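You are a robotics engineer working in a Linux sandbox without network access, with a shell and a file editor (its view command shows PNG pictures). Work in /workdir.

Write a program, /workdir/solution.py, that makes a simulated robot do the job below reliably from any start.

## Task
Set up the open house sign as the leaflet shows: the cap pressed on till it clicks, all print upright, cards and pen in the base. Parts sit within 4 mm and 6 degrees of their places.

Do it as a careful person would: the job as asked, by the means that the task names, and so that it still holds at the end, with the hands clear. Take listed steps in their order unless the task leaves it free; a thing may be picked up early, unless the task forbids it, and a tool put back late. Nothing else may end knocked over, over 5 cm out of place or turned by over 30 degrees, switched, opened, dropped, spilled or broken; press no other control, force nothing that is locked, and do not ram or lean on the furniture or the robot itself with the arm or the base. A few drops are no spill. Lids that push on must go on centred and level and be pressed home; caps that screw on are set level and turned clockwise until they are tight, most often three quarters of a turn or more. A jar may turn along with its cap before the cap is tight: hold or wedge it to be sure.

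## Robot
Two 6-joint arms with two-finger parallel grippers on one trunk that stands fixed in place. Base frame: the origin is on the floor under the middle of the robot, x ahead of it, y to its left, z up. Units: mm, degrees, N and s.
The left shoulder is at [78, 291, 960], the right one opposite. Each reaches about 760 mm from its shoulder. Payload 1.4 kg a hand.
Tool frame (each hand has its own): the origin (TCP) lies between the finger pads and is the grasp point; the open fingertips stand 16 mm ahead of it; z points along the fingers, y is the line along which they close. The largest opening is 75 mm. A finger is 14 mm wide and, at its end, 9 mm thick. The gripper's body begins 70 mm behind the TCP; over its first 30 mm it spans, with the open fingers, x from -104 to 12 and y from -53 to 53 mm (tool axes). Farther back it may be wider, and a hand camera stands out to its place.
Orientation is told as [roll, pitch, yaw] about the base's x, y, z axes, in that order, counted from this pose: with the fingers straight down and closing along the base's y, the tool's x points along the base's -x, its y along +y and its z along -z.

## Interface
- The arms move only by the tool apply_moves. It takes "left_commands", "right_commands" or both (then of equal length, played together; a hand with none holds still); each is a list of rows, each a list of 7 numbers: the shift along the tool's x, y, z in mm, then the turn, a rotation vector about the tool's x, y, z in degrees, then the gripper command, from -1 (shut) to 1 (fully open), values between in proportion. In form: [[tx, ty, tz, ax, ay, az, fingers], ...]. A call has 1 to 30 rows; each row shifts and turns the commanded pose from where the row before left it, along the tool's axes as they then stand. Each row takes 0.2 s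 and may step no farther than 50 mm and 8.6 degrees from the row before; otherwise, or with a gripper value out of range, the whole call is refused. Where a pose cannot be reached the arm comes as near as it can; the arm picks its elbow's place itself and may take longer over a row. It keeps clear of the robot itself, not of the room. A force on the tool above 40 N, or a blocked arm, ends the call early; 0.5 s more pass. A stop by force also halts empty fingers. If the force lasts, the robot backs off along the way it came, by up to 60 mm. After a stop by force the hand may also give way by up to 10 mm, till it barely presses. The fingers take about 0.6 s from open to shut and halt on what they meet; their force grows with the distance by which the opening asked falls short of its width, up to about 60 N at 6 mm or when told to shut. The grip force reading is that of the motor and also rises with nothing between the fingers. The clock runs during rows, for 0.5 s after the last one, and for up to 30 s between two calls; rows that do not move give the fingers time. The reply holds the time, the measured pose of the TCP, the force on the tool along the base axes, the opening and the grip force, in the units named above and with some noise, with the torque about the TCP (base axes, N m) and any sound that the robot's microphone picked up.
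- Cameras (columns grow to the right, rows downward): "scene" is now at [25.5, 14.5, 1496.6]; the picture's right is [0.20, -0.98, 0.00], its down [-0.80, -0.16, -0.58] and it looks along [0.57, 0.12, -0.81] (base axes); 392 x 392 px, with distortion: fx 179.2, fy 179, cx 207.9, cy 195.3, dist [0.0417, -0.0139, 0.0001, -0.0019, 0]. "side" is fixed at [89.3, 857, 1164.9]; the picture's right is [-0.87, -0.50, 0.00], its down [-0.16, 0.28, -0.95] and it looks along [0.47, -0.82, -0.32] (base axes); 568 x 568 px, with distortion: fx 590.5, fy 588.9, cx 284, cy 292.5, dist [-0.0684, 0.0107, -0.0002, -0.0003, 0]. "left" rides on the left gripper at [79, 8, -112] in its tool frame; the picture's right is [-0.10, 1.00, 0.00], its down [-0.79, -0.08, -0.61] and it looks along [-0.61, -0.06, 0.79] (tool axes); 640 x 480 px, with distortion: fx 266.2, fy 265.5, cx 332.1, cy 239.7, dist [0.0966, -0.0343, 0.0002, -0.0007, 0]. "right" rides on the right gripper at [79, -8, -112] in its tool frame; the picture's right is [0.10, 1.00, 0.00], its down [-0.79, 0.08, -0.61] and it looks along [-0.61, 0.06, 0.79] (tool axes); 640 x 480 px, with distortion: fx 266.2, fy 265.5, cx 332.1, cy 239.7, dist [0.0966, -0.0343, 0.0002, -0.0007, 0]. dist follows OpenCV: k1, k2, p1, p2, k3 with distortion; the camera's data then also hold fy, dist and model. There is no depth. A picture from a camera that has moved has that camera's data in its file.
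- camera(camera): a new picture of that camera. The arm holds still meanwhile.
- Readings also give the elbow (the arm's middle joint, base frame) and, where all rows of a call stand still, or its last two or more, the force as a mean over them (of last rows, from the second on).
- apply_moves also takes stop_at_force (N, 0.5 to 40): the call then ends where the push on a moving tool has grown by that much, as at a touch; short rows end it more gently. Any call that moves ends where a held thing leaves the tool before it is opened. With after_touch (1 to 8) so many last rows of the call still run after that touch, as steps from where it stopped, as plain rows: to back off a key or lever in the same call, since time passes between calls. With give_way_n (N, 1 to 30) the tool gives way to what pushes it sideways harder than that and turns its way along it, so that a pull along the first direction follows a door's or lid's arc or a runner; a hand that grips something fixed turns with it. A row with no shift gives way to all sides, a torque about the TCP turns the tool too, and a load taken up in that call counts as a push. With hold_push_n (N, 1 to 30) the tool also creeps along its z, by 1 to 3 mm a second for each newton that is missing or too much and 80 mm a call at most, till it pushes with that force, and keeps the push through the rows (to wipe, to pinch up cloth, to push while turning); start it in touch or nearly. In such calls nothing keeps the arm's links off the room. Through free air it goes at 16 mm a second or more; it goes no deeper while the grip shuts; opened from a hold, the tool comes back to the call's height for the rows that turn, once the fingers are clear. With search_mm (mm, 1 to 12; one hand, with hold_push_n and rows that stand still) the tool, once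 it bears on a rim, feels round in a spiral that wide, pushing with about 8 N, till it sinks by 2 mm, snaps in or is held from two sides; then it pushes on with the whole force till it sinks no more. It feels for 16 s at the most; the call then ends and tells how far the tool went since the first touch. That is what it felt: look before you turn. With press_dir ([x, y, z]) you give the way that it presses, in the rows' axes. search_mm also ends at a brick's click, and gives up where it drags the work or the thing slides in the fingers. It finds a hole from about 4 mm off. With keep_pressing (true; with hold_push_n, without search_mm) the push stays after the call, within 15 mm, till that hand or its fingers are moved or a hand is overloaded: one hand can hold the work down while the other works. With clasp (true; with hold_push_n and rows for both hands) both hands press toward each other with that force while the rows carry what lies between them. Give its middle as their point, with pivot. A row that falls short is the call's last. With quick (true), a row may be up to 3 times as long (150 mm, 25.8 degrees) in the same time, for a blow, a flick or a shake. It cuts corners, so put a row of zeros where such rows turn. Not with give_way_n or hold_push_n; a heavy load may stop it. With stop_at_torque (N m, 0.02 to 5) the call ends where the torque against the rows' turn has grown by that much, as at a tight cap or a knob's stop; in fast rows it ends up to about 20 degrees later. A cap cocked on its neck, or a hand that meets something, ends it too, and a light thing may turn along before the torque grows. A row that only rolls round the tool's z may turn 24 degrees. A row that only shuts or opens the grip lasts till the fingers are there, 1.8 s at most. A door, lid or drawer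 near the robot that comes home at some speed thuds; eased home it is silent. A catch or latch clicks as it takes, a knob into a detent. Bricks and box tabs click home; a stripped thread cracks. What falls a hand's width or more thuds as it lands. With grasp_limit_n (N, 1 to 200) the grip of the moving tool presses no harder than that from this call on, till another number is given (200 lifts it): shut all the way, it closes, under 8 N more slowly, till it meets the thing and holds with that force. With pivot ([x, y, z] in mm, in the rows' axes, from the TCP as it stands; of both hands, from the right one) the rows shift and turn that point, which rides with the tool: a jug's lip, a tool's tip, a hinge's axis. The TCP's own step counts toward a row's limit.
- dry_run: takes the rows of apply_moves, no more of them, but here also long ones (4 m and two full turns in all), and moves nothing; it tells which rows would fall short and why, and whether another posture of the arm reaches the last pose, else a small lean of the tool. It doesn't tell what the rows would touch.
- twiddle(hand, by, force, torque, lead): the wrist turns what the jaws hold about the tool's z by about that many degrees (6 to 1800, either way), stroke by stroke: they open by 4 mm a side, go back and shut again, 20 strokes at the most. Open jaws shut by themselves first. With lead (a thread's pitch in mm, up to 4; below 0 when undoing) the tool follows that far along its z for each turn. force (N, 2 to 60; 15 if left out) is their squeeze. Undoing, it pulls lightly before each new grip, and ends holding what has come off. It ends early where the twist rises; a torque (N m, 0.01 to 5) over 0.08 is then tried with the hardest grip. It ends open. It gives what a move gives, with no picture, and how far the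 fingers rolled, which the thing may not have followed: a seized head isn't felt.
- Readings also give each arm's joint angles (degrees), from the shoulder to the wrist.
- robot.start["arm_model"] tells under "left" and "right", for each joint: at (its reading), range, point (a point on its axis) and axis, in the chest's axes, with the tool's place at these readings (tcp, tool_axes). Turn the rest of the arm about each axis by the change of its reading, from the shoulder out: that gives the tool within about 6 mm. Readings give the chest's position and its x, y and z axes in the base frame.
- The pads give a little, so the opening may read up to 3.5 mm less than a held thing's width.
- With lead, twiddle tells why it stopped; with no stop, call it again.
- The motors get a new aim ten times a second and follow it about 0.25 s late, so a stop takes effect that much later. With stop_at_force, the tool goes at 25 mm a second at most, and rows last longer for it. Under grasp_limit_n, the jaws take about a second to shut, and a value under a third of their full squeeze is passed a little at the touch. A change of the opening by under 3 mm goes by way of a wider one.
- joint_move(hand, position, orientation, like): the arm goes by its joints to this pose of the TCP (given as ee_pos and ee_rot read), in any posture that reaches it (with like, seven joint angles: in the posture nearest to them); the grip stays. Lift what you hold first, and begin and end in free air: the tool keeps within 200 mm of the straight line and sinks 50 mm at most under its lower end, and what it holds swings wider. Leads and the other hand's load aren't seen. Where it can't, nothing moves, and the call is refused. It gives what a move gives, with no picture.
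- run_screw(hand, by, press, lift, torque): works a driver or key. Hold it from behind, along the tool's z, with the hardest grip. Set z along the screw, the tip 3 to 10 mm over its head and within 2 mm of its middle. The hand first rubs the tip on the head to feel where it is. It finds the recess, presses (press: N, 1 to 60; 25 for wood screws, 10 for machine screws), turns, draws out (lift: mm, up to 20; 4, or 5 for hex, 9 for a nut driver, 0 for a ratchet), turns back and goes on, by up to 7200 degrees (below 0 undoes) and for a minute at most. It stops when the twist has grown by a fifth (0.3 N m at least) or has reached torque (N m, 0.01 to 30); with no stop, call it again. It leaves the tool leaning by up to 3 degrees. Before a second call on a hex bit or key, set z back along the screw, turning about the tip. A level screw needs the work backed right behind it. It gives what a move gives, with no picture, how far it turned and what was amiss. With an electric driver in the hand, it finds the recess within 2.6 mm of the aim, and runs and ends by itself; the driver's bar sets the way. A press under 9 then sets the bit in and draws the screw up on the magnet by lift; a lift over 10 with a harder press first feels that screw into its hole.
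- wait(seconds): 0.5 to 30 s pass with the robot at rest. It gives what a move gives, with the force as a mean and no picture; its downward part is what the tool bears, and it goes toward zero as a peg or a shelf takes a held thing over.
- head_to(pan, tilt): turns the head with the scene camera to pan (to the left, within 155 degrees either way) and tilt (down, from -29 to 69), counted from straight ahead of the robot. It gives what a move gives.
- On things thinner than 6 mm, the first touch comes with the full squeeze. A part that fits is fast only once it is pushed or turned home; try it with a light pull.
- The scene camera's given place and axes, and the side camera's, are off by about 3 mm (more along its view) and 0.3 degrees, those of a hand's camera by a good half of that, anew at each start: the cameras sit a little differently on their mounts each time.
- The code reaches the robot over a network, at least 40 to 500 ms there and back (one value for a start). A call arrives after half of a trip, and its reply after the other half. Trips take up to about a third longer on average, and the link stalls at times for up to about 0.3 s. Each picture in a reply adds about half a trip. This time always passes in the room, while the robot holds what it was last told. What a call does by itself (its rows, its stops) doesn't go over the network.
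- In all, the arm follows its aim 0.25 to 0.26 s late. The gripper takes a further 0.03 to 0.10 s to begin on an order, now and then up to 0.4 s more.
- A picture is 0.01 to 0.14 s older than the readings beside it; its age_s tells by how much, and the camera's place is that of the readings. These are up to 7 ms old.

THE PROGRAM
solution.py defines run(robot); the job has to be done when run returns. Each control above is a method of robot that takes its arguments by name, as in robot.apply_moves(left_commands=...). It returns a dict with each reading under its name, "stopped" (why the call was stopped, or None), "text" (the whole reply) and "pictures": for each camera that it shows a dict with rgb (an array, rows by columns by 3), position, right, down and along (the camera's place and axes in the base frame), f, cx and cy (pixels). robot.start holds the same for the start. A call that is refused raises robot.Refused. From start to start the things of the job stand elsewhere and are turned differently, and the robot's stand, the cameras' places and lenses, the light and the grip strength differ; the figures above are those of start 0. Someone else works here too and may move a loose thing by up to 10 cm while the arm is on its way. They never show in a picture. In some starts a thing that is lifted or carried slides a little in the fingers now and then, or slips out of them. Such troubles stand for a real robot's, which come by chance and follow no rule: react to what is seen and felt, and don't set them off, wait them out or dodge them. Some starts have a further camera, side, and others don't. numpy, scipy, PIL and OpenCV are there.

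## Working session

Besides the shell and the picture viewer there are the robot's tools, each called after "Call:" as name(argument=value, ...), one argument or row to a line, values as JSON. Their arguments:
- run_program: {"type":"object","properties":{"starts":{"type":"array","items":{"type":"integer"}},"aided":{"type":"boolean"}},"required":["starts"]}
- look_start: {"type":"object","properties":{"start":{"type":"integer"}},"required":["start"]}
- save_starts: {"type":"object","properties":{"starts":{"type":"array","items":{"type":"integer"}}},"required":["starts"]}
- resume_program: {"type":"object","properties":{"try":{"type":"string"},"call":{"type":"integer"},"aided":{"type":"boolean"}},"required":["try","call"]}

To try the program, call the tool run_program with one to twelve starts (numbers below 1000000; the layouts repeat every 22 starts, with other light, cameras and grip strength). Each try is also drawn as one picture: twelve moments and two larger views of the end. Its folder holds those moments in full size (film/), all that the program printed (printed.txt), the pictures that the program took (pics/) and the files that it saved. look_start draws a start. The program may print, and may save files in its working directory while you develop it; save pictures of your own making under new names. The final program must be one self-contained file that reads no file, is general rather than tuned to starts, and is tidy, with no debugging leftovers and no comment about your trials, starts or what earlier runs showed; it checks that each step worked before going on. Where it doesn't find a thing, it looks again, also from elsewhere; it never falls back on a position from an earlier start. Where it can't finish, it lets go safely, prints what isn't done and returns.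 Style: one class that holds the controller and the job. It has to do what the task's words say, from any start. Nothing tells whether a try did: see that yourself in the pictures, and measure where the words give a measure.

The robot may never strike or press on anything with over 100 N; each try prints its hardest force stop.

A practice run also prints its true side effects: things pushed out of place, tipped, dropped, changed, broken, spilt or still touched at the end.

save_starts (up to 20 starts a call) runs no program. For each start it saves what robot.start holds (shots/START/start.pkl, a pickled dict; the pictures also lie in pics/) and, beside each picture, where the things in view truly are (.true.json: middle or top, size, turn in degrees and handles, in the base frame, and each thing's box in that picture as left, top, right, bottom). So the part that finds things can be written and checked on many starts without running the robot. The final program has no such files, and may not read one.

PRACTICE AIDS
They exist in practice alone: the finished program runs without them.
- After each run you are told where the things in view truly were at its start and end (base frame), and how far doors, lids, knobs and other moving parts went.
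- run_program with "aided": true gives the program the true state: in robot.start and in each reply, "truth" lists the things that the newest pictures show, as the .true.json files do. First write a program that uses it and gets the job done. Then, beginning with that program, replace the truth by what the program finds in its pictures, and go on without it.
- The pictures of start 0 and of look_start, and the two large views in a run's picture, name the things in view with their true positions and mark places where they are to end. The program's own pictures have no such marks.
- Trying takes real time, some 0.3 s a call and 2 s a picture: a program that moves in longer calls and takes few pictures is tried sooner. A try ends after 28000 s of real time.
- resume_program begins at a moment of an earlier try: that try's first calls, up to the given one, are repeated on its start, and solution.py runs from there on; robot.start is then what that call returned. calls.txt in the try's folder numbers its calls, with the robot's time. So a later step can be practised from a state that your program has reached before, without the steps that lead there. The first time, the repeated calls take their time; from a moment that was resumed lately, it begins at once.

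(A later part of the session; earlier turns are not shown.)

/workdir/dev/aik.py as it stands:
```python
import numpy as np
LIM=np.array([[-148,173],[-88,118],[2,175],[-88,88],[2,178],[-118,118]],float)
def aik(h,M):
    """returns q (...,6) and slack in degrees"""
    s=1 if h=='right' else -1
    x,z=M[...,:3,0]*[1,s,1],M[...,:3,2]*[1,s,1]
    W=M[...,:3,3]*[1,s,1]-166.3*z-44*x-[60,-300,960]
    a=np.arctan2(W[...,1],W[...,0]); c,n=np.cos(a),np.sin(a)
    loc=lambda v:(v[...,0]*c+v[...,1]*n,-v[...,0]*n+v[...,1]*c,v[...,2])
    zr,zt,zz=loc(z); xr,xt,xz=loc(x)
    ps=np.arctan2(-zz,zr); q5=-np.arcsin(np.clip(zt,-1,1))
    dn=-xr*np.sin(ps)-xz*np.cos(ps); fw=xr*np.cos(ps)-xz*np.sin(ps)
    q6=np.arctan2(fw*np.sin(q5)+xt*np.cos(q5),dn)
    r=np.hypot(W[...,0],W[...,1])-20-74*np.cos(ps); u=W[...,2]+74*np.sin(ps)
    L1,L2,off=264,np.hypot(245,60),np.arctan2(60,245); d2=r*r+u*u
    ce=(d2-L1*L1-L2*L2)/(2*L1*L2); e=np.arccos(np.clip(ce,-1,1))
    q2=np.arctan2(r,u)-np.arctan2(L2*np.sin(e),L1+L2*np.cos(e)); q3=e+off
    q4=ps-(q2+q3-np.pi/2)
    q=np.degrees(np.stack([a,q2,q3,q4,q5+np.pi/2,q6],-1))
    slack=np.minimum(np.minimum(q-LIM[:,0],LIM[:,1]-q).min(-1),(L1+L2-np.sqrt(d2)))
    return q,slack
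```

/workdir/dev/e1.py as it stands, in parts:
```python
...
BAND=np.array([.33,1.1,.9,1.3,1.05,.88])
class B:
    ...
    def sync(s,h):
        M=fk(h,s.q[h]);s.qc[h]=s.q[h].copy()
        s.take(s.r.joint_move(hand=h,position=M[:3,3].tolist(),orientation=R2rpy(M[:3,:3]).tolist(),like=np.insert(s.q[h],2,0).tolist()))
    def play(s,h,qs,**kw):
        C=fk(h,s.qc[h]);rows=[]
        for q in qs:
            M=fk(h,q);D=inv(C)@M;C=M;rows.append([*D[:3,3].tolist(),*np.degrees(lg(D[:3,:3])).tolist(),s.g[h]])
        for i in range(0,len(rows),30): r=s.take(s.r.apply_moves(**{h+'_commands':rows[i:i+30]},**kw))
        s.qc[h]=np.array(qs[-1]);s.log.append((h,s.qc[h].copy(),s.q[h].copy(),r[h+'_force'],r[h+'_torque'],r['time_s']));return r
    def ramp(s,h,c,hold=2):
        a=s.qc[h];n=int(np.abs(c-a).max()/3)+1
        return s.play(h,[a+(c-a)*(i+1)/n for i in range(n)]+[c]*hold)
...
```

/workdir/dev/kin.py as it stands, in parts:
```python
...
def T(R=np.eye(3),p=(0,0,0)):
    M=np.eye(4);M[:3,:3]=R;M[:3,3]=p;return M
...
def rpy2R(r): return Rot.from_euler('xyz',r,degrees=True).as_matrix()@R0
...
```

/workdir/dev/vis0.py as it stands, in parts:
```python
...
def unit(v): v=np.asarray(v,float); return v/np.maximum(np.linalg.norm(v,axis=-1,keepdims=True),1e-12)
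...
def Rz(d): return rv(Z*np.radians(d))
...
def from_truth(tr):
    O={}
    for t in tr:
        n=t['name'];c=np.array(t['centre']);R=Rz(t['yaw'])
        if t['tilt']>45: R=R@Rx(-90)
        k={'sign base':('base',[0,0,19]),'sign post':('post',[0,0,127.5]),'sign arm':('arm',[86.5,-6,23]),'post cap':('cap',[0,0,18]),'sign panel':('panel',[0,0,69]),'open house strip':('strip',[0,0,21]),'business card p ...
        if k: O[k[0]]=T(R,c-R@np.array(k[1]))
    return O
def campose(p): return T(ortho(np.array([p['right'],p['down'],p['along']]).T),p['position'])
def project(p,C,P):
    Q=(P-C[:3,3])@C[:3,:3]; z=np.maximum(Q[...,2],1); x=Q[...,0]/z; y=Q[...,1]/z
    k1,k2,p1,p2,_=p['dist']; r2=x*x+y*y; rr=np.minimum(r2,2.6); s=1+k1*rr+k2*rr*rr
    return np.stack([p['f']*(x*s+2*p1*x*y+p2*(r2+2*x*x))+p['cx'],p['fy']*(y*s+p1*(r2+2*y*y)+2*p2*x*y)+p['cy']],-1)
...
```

```bash
cd /workdir; python3 - <<'E'
import pickle,numpy as np,glob
np.set_printoptions(precision=2,suppress=True,linewidth=200,floatmode='fixed',sign=' ')
L=pickle.load(open(sorted(glob.glob('runs/*/log.pkl'))[-1],'rb'))
for i,(a,b) in enumerate(zip(L,L[1:])): 
    print(i,'%.1f'%(b[5]-a[5]),'%.2f'%(b[1]-a[1])[1],b[1]-b[2],b[2]-a[2])
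E
```

```text
0 1.0 0.08 [ 0.46  1.03  0.54  1.29  0.95  0.84] [ 0.03  0.01  0.29 -0.01  0.02  0.06]
1 0.9 0.08 [ 0.52  1.10  0.59  1.37  1.05  0.77] [ 0.02  0.01  0.03 -0.00 -0.01  0.15]
2 1.0 0.08 [ 0.43  1.18  0.68  1.35  0.94  0.81] [ 0.17  0.00 -0.01  0.10  0.19  0.04]
3 1.0 0.08 [ 0.46  1.21  0.63  1.42  1.02  0.91] [ 0.05  0.05  0.13  0.01  0.00 -0.03]
4 1.0 0.08 [ 0.51  0.85  0.64  1.09  0.98  0.91] [ 0.03  0.44  0.07  0.41  0.12  0.08]
5 1.0 0.08 [ 0.48  0.96  0.72  1.12  0.97  0.84] [ 0.11 -0.03  0.01  0.05  0.09  0.15]
6 1.0 0.08 [ 0.45  1.03  0.77  1.24  1.00  0.83] [ 0.11  0.02  0.02 -0.04  0.05  0.09]
7 1.0 0.08 [ 0.47  1.07  0.71  1.09  1.02  0.92] [ 0.05  0.04  0.14  0.23  0.07 -0.01]
8 1.0 0.08 [ 0.37  1.15  0.78  1.16  1.03  0.96] [ 0.19 -0.01  0.01  0.01  0.07  0.04]
9 1.0 0.08 [ 0.28  1.13  0.83  1.19  0.79  0.86] [ 0.17  0.11  0.04  0.05  0.32  0.18]
10 1.0 0.08 [ 0.40  1.17  0.76  1.25  0.87  0.96] [-0.04  0.03  0.15  0.02 -0.00 -0.02]
11 1.0 0.08 [ 0.28  1.22  0.77  1.31  0.64  0.75] [ 0.20  0.04  0.07  0.02  0.32  0.28]
12 1.0 0.08 [ 0.36  1.26  0.83  1.21  0.73  0.83] [-0.00  0.04  0.02  0.19 -0.01  0.00]
13 1.0 0.08 [ 0.43  0.97  0.86  1.02  0.79  0.89] [ 0.02  0.38  0.05  0.27  0.01  0.02]
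14 1.0 0.08 [ 0.41  1.05  0.92  1.05  0.88  0.96] [ 0.10 -0.01  0.02  0.05 -0.00  0.00]
15 1.0 -0.15 [ 0.26  0.86  0.81  0.88  0.66  0.77] [-0.00  0.04 -0.04  0.03  0.07  0.04]
16 1.0 -0.15 [ 0.23  0.72  0.62  0.79  0.62  0.68] [-0.12 -0.00  0.04 -0.06 -0.11 -0.06]
17 1.0 -0.15 [ 0.08  0.59  0.45  0.62  0.42  0.53] [-0.00 -0.02  0.02  0.02  0.05 -0.00]
18 1.0 -0.15 [ 0.04  0.42  0.33  0.43  0.31  0.38] [-0.11  0.02 -0.04  0.04 -0.04 -0.00]
19 1.0 -0.15 [-0.03  0.26  0.18  0.29  0.17  0.22] [-0.08  0.01  0.00 -0.01 -0.00  0.01]
20 1.1 -0.15 [-0.12  0.13  0.02  0.17  0.01  0.10] [-0.06 -0.03  0.01 -0.04  0.01 -0.03]
21 1.0 -0.15 [-0.24  0.01 -0.10 -0.01 -0.11  0.01] [-0.04 -0.02 -0.03  0.03 -0.03 -0.06]
22 1.0 -0.15 [-0.35 -0.12 -0.23 -0.17 -0.22 -0.11] [-0.04 -0.02 -0.02  0.01 -0.05 -0.02]
23 1.0 -0.15 [-0.48 -0.31 -0.33 -0.34 -0.37 -0.25] [-0.02  0.04 -0.05  0.02  0.00 -0.01]
24 1.0 -0.15 [-0.46 -0.41 -0.44 -0.49 -0.51 -0.42] [-0.17 -0.05 -0.04  0.00 -0.01  0.02]
25 1.0 -0.15 [-0.54 -0.52 -0.58 -0.63 -0.65 -0.54] [-0.07 -0.04 -0.01 -0.01 -0.01 -0.03]
26 1.0 -0.15 [-0.39 -0.68 -0.70 -0.76 -0.74 -0.64] [-0.29  0.01 -0.03 -0.01 -0.07 -0.04]
27 1.0 -0.15 [-0.44 -0.82 -0.85 -0.87 -0.84 -0.74] [-0.10 -0.01  0.00 -0.05 -0.05 -0.05]
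28 1.1 -0.15 [-0.57 -0.94 -0.97 -1.04 -1.04 -0.93] [-0.02 -0.03 -0.04  0.03  0.06  0.04]
29 0.9 -0.15 [-0.34 -1.05 -0.81 -1.16 -0.69 -0.80] [-0.38 -0.04 -0.31 -0.03 -0.51 -0.28]
30 1.0 -0.15 [-0.47 -1.18 -0.91 -1.33 -0.83 -0.89] [-0.02 -0.01 -0.05  0.02 -0.01 -0.06]
31 1.0 -0.15 [-0.32 -1.30 -0.73 -1.45 -0.64 -0.79] [-0.31 -0.03 -0.32 -0.03 -0.34 -0.25]
32 1.0 -0.15 [-0.48 -1.47 -0.77 -1.29 -0.80 -0.94] [ 0.01  0.02 -0.12 -0.31  0.01  0.00]
33 1.0 -0.15 [-0.43 -1.56 -0.89 -1.23 -0.86 -0.90] [-0.20 -0.05 -0.02 -0.21 -0.09 -0.19]
34 1.0 -0.15 [-0.29 -1.70 -0.93 -1.30 -0.85 -0.82] [-0.30 -0.01 -0.12 -0.08 -0.16 -0.23]
35 1.0 -0.15 [-0.30 -1.83 -0.91 -1.42 -0.87 -0.76] [-0.14 -0.02 -0.17 -0.03 -0.13 -0.21]
36 1.0 -0.15 [-0.39 -1.57 -0.95 -1.27 -1.02 -0.68] [-0.06 -0.41 -0.11 -0.29  0.00 -0.22]
37 1.1 -0.15 [-0.37 -1.63 -1.03 -1.46 -0.99 -0.65] [-0.17 -0.09 -0.07  0.03 -0.18 -0.18]
38 1.0 -0.15 [-0.53 -1.51 -1.08 -1.42 -1.14 -0.76] [ 0.01 -0.27 -0.10 -0.19  0.00 -0.05]
39 1.0 0.40 [-0.09 -1.14 -0.66 -1.03 -0.72 -0.34] [-0.05  0.03 -0.02  0.02 -0.02 -0.02]
40 1.0 0.40 [ 0.13 -0.79 -0.25 -0.60 -0.40 -0.02] [ 0.18  0.05 -0.01 -0.03  0.08  0.08]
41 1.0 0.40 [ 0.35 -0.39  0.11 -0.20 -0.03  0.30] [ 0.18  0.01  0.04 -0.00  0.03  0.08]
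42 0.9 0.40 [ 0.56 -0.08  0.52  0.19  0.36  0.65] [ 0.20  0.09 -0.02  0.01  0.01  0.05]
43 1.1 0.40 [ 0.41  0.33  0.83  0.58  0.68  0.89] [ 0.54 -0.01  0.09  0.01  0.08  0.16]
44 1.0 0.40 [ 0.44  0.69  0.96  1.01  0.97  0.87] [ 0.38  0.04  0.27 -0.03  0.11  0.41]
45 0.9 0.40 [ 0.52  1.05  0.93  1.30  1.08  0.88] [ 0.31  0.05  0.43  0.11  0.29  0.39]
46 1.0 0.40 [ 0.42  0.93  1.00  1.29  0.98  0.88] [ 0.51  0.52  0.33  0.41  0.50  0.40]
47 1.1 0.40 [ 0.34  0.92  1.17  1.23  1.00  0.75] [ 0.48  0.40  0.23  0.47  0.39  0.53]
48 1.0 0.40 [ 0.56  1.01  0.93  1.32  1.19  1.09] [ 0.18  0.31  0.64  0.30  0.21  0.06]
49 1.0 0.00 [ 0.44  1.02  0.91  1.21  0.90  0.88] [ 0.12 -0.00  0.02  0.11  0.29  0.21]
50 1.0 0.00 [ 0.43  1.00  0.90  1.17  0.91  0.88] [ 0.01  0.01  0.01  0.04 -0.01  0.00]
51 1.0 0.00 [ 0.43  1.00  0.89  1.17  0.91  0.88] [ 0.00  0.00  0.01 -0.00 -0.00  0.00]
52 1.0 0.00 [ 0.42  1.02  0.82  1.21  0.91  0.87] [ 0.01 -0.01  0.06 -0.03 -0.00  0.00]
53 1.0 0.00 [ 0.46  1.01  0.83  1.21  0.90  0.90] [-0.04  0.00 -0.00 -0.00  0.01 -0.02]
54 1.0 0.00 [ 0.45  0.96  0.85  1.17  0.91  0.89] [ 0.01  0.05 -0.03  0.04 -0.01  0.01]
55 1.0 -0.96 [ 0.11  0.03  0.03  0.05  0.07  0.10] [-0.11 -0.03 -0.03 -0.05 -0.07 -0.10]
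56 2.8 0.00 [ 0.14  0.00  0.07  0.03  0.09  0.11] [-0.02  0.03 -0.04  0.02 -0.02 -0.01]
57 2.8 0.00 [ 0.12  0.02  0.07  0.02  0.07  0.11] [ 0.02 -0.01 -0.00  0.01  0.02  0.00]
58 2.8 0.00 [ 0.12  0.01  0.08  0.03  0.07  0.11] [-0.00  0.01 -0.01 -0.01  0.00 -0.00]
59 2.9 0.00 [ 0.11  0.00  0.09  0.03  0.07  0.10] [ 0.01  0.00 -0.00 -0.00 -0.00  0.01]
60 1.0 -0.55 [-0.02 -0.45 -0.42 -0.68 -0.50 -0.37] [-0.14 -0.10 -0.03  0.03 -0.02 -0.07]
61 2.8 0.00 [-0.03 -0.45 -0.38 -0.68 -0.50 -0.38] [ 0.01  0.00 -0.05  0.00  0.00  0.00]
62 2.8 0.00 [ 0.00 -0.42 -0.37 -0.67 -0.41 -0.36] [-0.03 -0.03 -0.01 -0.01 -0.09 -0.02]
63 2.8 0.00 [-0.02 -0.42 -0.36 -0.63 -0.40 -0.32] [ 0.03 -0.01 -0.01 -0.04 -0.01 -0.03]
64 2.8 0.00 [-0.03 -0.42 -0.34 -0.63 -0.40 -0.33] [ 0.01 -0.00 -0.02 -0.00 -0.00  0.00]
65 1.3 -3.00 [-0.34 -1.38 -0.74 -1.33 -1.23 -1.05] [-2.69 -2.04 -2.60 -2.30 -2.17 -2.27]
66 1.0 0.00 [-0.29 -1.36 -0.74 -1.27 -0.81 -0.90] [-0.05 -0.02  0.01 -0.05 -0.41 -0.16]
67 1.0 0.00 [-0.29 -1.37 -0.69 -1.31 -0.83 -0.94] [-0.01  0.01 -0.05  0.04  0.01  0.04]
68 1.2 3.00 [ 0.29  1.05  1.05  1.25  1.22  0.95] [ 2.42  0.59  1.26  0.44  0.96  1.11]
69 0.9 0.00 [ 0.27  1.05  1.00  1.08  1.00  0.84] [ 0.02 -0.00  0.05  0.16  0.21  0.11]
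70 1.0 0.00 [ 0.27  1.02  1.00  1.06  1.01  0.84] [ 0.00  0.03  0.00  0.02 -0.00  0.00]
71 2.8 -3.00 [-0.56 -1.69 -0.85 -1.62 -1.23 -1.17] [-2.17 -0.29 -1.16 -0.32 -0.76 -0.99]
72 1.0 0.00 [-0.49 -1.60 -0.87 -1.55 -1.01 -1.09] [-0.07 -0.09  0.02 -0.07 -0.22 -0.08]
73 1.0 0.00 [-0.49 -1.62 -0.81 -1.54 -1.01 -1.09] [ 0.00  0.02 -0.06 -0.01  0.00  0.00]
74 2.8 3.00 [ 0.48  1.21  0.86  1.22  1.07  1.18] [ 2.03  0.17  1.33  0.24  0.92  0.73]
75 1.1 0.00 [ 0.44  1.21  0.82  1.22  1.01  1.17] [ 0.03  0.00  0.04 -0.00  0.05  0.02]
76 1.0 0.00 [ 0.44  1.14  0.87  1.14  1.02  1.16] [ 0.00  0.07 -0.05  0.08 -0.00  0.00]
```

```bash
cd /workdir; cat > dev/e3.py <<'E'
from e1 import *
def run(r):
    s=B(r);h='left'
    for k in s.g:s.sync(k)
    rng=np.random.default_rng(0)
    for t,(back,nb,nf) in enumerate([(.7,2,2)]*3+[(1.2,2,2)]*3+[(.7,2,1)]*3+[(1.,2,4)]*3):
        M=T(rpy2R([0,-30,-10]+rng.normal(size=3)*8),np.array([400,220,920])+rng.normal(size=3)*20);q=aik(h,M)[0];o=[]
        sg=np.sign(rng.normal(size=6));b=BAND.copy()
        s.ramp(h,q-sg*2)
        for i in range(4):
            a=q-sg*(BAND+back);c=q+sg*b
            s.play(h,[a]*nb+[a+(c-a)*(k+1)/nf for k in range(nf)]+[c]*3)
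            e=(s.q[h]-q)*sg;b-=e;o.append(e)
        print(back,nf,*o)
E
cat > solution.py <<'E'
import sys; sys.path.insert(0,'/workdir/dev')
from e3 import run
E
python3 - <<'E'
import pickle,cv2,numpy as np
t=[]
for i in range(40):
    S=pickle.load(open(f'/workdir/shots/{i}/start.pkl','rb'));im=S['pictures']['side']['rgb']
    t.append(cv2.resize(im[150:540,20:540,::-1],(256,192),interpolation=cv2.INTER_AREA))
cv2.imwrite('/workdir/view/a.png',np.vstack([np.hstack(t[i:i+6]) for i in range(0,30,6)]))
E
```

```text
(no output)
```

Call:
run_program(
  starts=[0],
  aided=true,
)

```text
start 0: the program crashed; ended at 56 s after 25 calls; force stops 0; side effects: none; picture: runs/012_start0/film.png
truly, at the start (base frame, mm): sign base middle [569.0, 104.0, 759.0], turned -88.0 degrees; sign post middle [543.0, 281.0, 753.0], turned -87.0 degrees; sign arm middle [535.0, 366.0, 763.0], turned 10.0 degrees; sign panel middle [583.0, -196.0, 815.0], turned -70.0 degrees; open house strip middle [531.0, -216.0, 767.0], turned -70.0 degrees; business card pack middle [340.0, -43.0, 748.0], turned -75.0 degrees; pen middle [382.0, -146.0, 756.0], turned -81.0 degrees; post cap middle [438.0, 131.0, 758.0], turned 102.0 degrees; pen rest middle [382.0, -146.0, 747.0], turned -81.0 degrees; slotted holder middle [557.0, -206.0, 749.0], turned -70.0 degrees
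truly, at the end (base frame, mm): sign base middle [569.0, 104.0, 759.0], turned -88.0 degrees; sign post middle [543.0, 281.0, 753.0], turned -87.0 degrees; sign arm middle [535.0, 366.0, 763.0], turned 10.0 degrees; sign panel middle [583.0, -196.0, 815.0], turned -70.0 degrees; open house strip middle [531.0, -216.0, 767.0], turned -70.0 degrees; business card pack middle [340.0, -43.0, 748.0], turned -75.0 degrees; pen middle [382.0, -146.0, 756.0], turned -81.0 degrees; post cap middle [438.0, 131.0, 758.0], turned 102.0 degrees; pen rest middle [382.0, -146.0, 747.0], turned -81.0 degrees; silk gladiolus middle [474.0, 575.0, 776.0], turned -90.0 degrees; slotted holder middle [557.0, -206.0, 749.0], turned -70.0 degrees
0.7 2 [-0.07  0.11 -0.11 -0.04 -0.02 -0.21] [-0.07 -0.01 -0.38  0.3   0.07 -0.08] [ 0.04 -0.01  0.12 -0.04  0.1   0.09] [-0.06 -0.01  0.03 -0.12 -0.05  0.01]
0.7 2 [-0.02  0.06 -0.29  0.21 -0.09 -0.26] [ 0.02  0.07 -0.03 -0.11  0.1   0.18] [-0.02 -0.15 -0.13 -0.02 -0.03  0.02] [ 0.04  0.04  0.41  0.25 -0.1   0.11]
0.7 2 [-0.22 -0.23 -0.47 -0.19  0.31 -0.14] [ 0.2  -0.08  0.05  0.03 -0.36  0.04] [-0.2  -0.03  0.03 -0.08  0.2   0.03] [ 0.03 -0.14  0.5   0.48  0.01  0.21]
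1.2 2 [-0.05 -0.05  0.61  0.29  0.16  0.01] [-0.21 -0.1  -0.35 -0.06 -0.35 -0.05] [ 0.02  0.19 -0.04 -0.11  0.06 -0.19] [ 0.22 -0.14 -0.14 -0.19  0.24  0.11]
Traceback (most recent call last):
  File "/workdir/dev/e3.py", line 12, in run
    s.play(h,[a]*nb+[a+(c-a)*(k+1)/nf for k in range(nf)]+[c]*3)
    ~~~~~~^^^^^^^^^^^^^^^^^^^^^^^^^^^^^^^^^^^^^^^^^^^^^^^^^^^^^^
  File "/workdir/dev/e1.py", line 36, in play
    for i in range(0,len(rows),30): r=s.take(s.r.apply_moves(**{h+'_commands':rows[i:i+30]},**kw))
                                             ~~~~~~~~~~~~~~~^^^^^^^^^^^^^^^^^^^^^^^^^^^^^^^^^^^^^
Refused: row 1 steps farther than a row can; nothing moved
```

View /workdir/view/a.png

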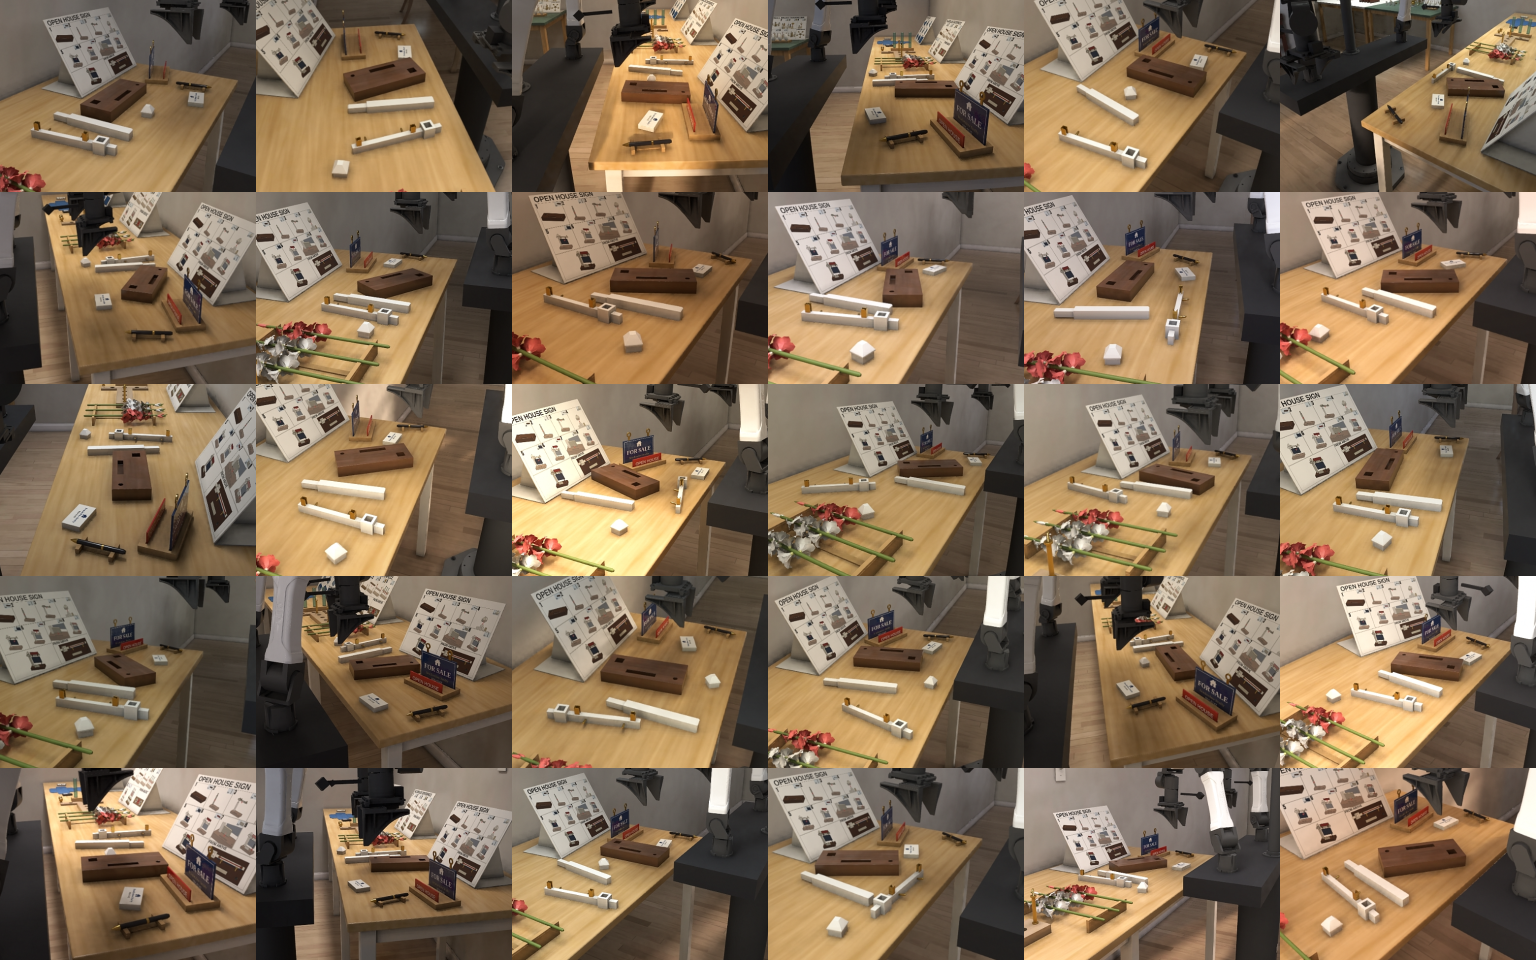

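```bash
cd /workdir; cat > tools/col.py <<'E'
import sys;sys.path.insert(0,'dev')
from vis0 import *
import pickle,json,glob
np.set_printoptions(precision=2,suppress=True,linewidth=200)
D={};seen=set()
pts={'base':[('brown',[40,20,38],Z),('brown',[-30,25,38],Z),('brownS',[0,-55,19],-Y),('brownS',[0,55,19],Y),('brownS',[125,0,19],X),('brownS',[-125,0,19],-X),('hole',[-90,22,38],Z),('hole',[-5,-30,38],Z)],
'post':[('white',[0,-13,100],-Y),('whiteS',[13,0,100],X),('whiteS',[-13,0,100],-X)],'cards':[('white',[-33,-8,42],-Y)],
'strip':[('red',[-68,-2,32],-Y),('red',[68,-2,32],-Y),('redB',[0,2,35],Y)],'panel':[('navy',[-50,-2.5,85],-Y),('navy',[50,-2.5,85],-Y),('navyB',[0,2.5,60],Y)],'pen':[('black',[0,0,60],0*X),('gold',[0,0,12],0*X)],'arm':[('gold',[187,0,36],0*X)],'holder':[('holder',[0,0,18],Z)]}
for i in range(40):
    S=pickle.load(open(f'shots/{i}/start.pkl','rb'))
    for cam,p in S['pictures'].items():
        tr=json.load(open(f'shots/{i}/pics/000_{cam}.true.json'))['things'];O=from_truth(tr);C=campose(p)
        for t in tr:
            if t['name'] in('leaflet','stem rest','silk gladiolus') and (i%22,t['name']) not in seen: seen.add((i%22,t['name']));print(i,t['name'],t['centre'],t['size'],t['yaw'],t['tilt'],t['foot_top_z'])
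        if cam!='side':continue
        g=np.array([[x,y,740] for x in range(290,580,20) for y in range(-200,500,20)]);u=project(p,C,g).astype(int);h,w=p['rgb'].shape[:2];ok=(u>0).all(1)&(u<[w,h]).all(1)
        l=np.log(cv2.GaussianBlur(p['rgb'].astype(np.float32),(0,0),.7)+8);f=np.dstack([l.mean(2),l[...,0]-l[...,1],l[...,1]-l[...,2]])
        tb=f[u[ok,1],u[ok,0]];ref=np.median(tb,0);D.setdefault('ref',[]).append(ref);D.setdefault('table',[]).extend(tb[::20]-ref)
        for n,M in O.items():
            for c,P,N in pts.get(n,[]):
                P=M[:3,:3]@P+M[:3,3]
                if N.any() and (M[:3,:3]@N)@unit(C[:3,3]-P)<.25:continue
                u=np.rint(project(p,C,P)).astype(int)
                if (u>0).all() and (u<[w,h]).all():D.setdefault(c,[]).append(f[u[1],u[0]]-ref)
for k,v in D.items():print(k,len(v),*np.percentile(v,[10,50,90],axis=0).T)
E
python3 tools/col.py
```

```text
1 silk gladiolus [474.0, 675.0, 776.0] [68.0, 64.0, 358.0] -90.0 90 [739.0, 813.0]
1 stem rest [466.0, 750.0, 759.0] [198.0, 270.0, 39.0] -90.0 0 [740.0, 779.0]
12 silk gladiolus [524.0, 525.0, 776.0] [68.0, 64.0, 358.0] -90.0 90 [739.0, 813.0]
12 stem rest [516.0, 600.0, 759.0] [198.0, 270.0, 39.0] -90.0 0 [740.0, 779.0]
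15 leaflet [686.0, 180.0, 873.0] [420.0, 193.0, 265.0] -90.0 0 [740.0, 1005.0]
16 silk gladiolus [474.0, 575.0, 776.0] [68.0, 64.0, 358.0] -90.0 90 [739.0, 813.0]
16 stem rest [466.0, 650.0, 759.0] [198.0, 270.0, 39.0] -90.0 0 [740.0, 779.0]
16 leaflet [724.0, -21.0, 873.0] [420.0, 193.0, 265.0] -94.0 0 [740.0, 1005.0]
20 leaflet [719.0, 83.0, 873.0] [420.0, 193.0, 265.0] -89.0 0 [740.0, 1005.0]
24 leaflet [715.0, 157.0, 873.0] [420.0, 193.0, 265.0] -82.0 0 [740.0, 1005.0]
25 silk gladiolus [474.0, 575.0, 776.0] [68.0, 64.0, 358.0] -90.0 90 [739.0, 813.0]
ref 40 [4.59 4.79 4.92] [0.19 0.23 0.28] [0.34 0.38 0.44]
table 1079 [-0.68 -0.02  0.32] [-0.12  0.    0.11] [-0.24  0.    0.06]
brown 78 [-0.52 -0.39 -0.27] [0.05 0.09 0.12] [-0.16 -0.12 -0.09]
brownS 53 [-1.06 -0.85 -0.7 ] [0.11 0.14 0.18] [0.03 0.07 0.11]
hole 78 [-1.7  -1.27 -0.55] [0.07 0.19 0.26] [-0.15 -0.01  0.1 ]
white 79 [0.33 0.58 0.75] [-0.23 -0.19 -0.15] [-0.35 -0.31 -0.27]
whiteS 40 [-0.26  0.14  0.29] [-0.16 -0.12 -0.05] [-0.26 -0.21 -0.15]
gold 80 [-0.85 -0.43 -0.18] [0.01 0.1  0.18] [0.1  0.35 0.61]
black 40 [-1.51 -1.25 -0.79] [-0.12 -0.03  0.02] [-0.33 -0.16 -0.03]
holder 23 [-0.78 -0.37 -0.18] [0.03 0.27 0.72] [-0.19 -0.01  0.01]
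navy 59 [-1.11 -0.94 -0.65] [-0.37 -0.26 -0.04] [-0.77 -0.68 -0.46]
red 52 [-0.91 -0.68 -0.24] [0.17 0.54 0.87] [-0.22 -0.01  0.05]
```

```bash
cd /workdir; cat > tools/leaf.py <<'E'
import sys;sys.path.insert(0,'dev')
from vis0 import *
import pickle,json
t=[]
for i,cam in((15,'side'),(37,'side'),(16,'side'),(38,'side'),(20,'side'),(24,'side')):
    S=pickle.load(open(f'shots/{i}/start.pkl','rb'));p=S['pictures'][cam];C=campose(p)
    c,yaw={15:([686,180],-90),16:([724,-21],-94),20:([719,83],-89),2:([715,157],-82)}[i%22]
    M=T(Rz(yaw),[*c,740]);im=cv2.resize(p['rgb'][...,::-1],None,fx=2,fy=2,interpolation=cv2.INTER_CUBIC)
    for top,col in((96,(0,0,255)),(56,(0,255,0))):
        P=np.array([[-210,-96,2],[210,-96,2],[210,top,265],[-210,top,265]])@M[:3,:3].T+M[:3,3]
        cv2.polylines(im,[np.rint(project(p,C,P)*2+.5).astype(np.int32)],True,col,1)
    u=project(p,C,M[:3,3]+[0,0,130]).astype(int)*2;x=np.clip(u[0]-260,0,1136-520);y=np.clip(u[1]-260,0,1136-520);t.append(im[y:y+520,x:x+520])
cv2.imwrite('view/a.png',np.vstack([np.hstack(t[:3]),np.hstack(t[3:])]))
E
python3 tools/leaf.py
```

```text
(no output)
```

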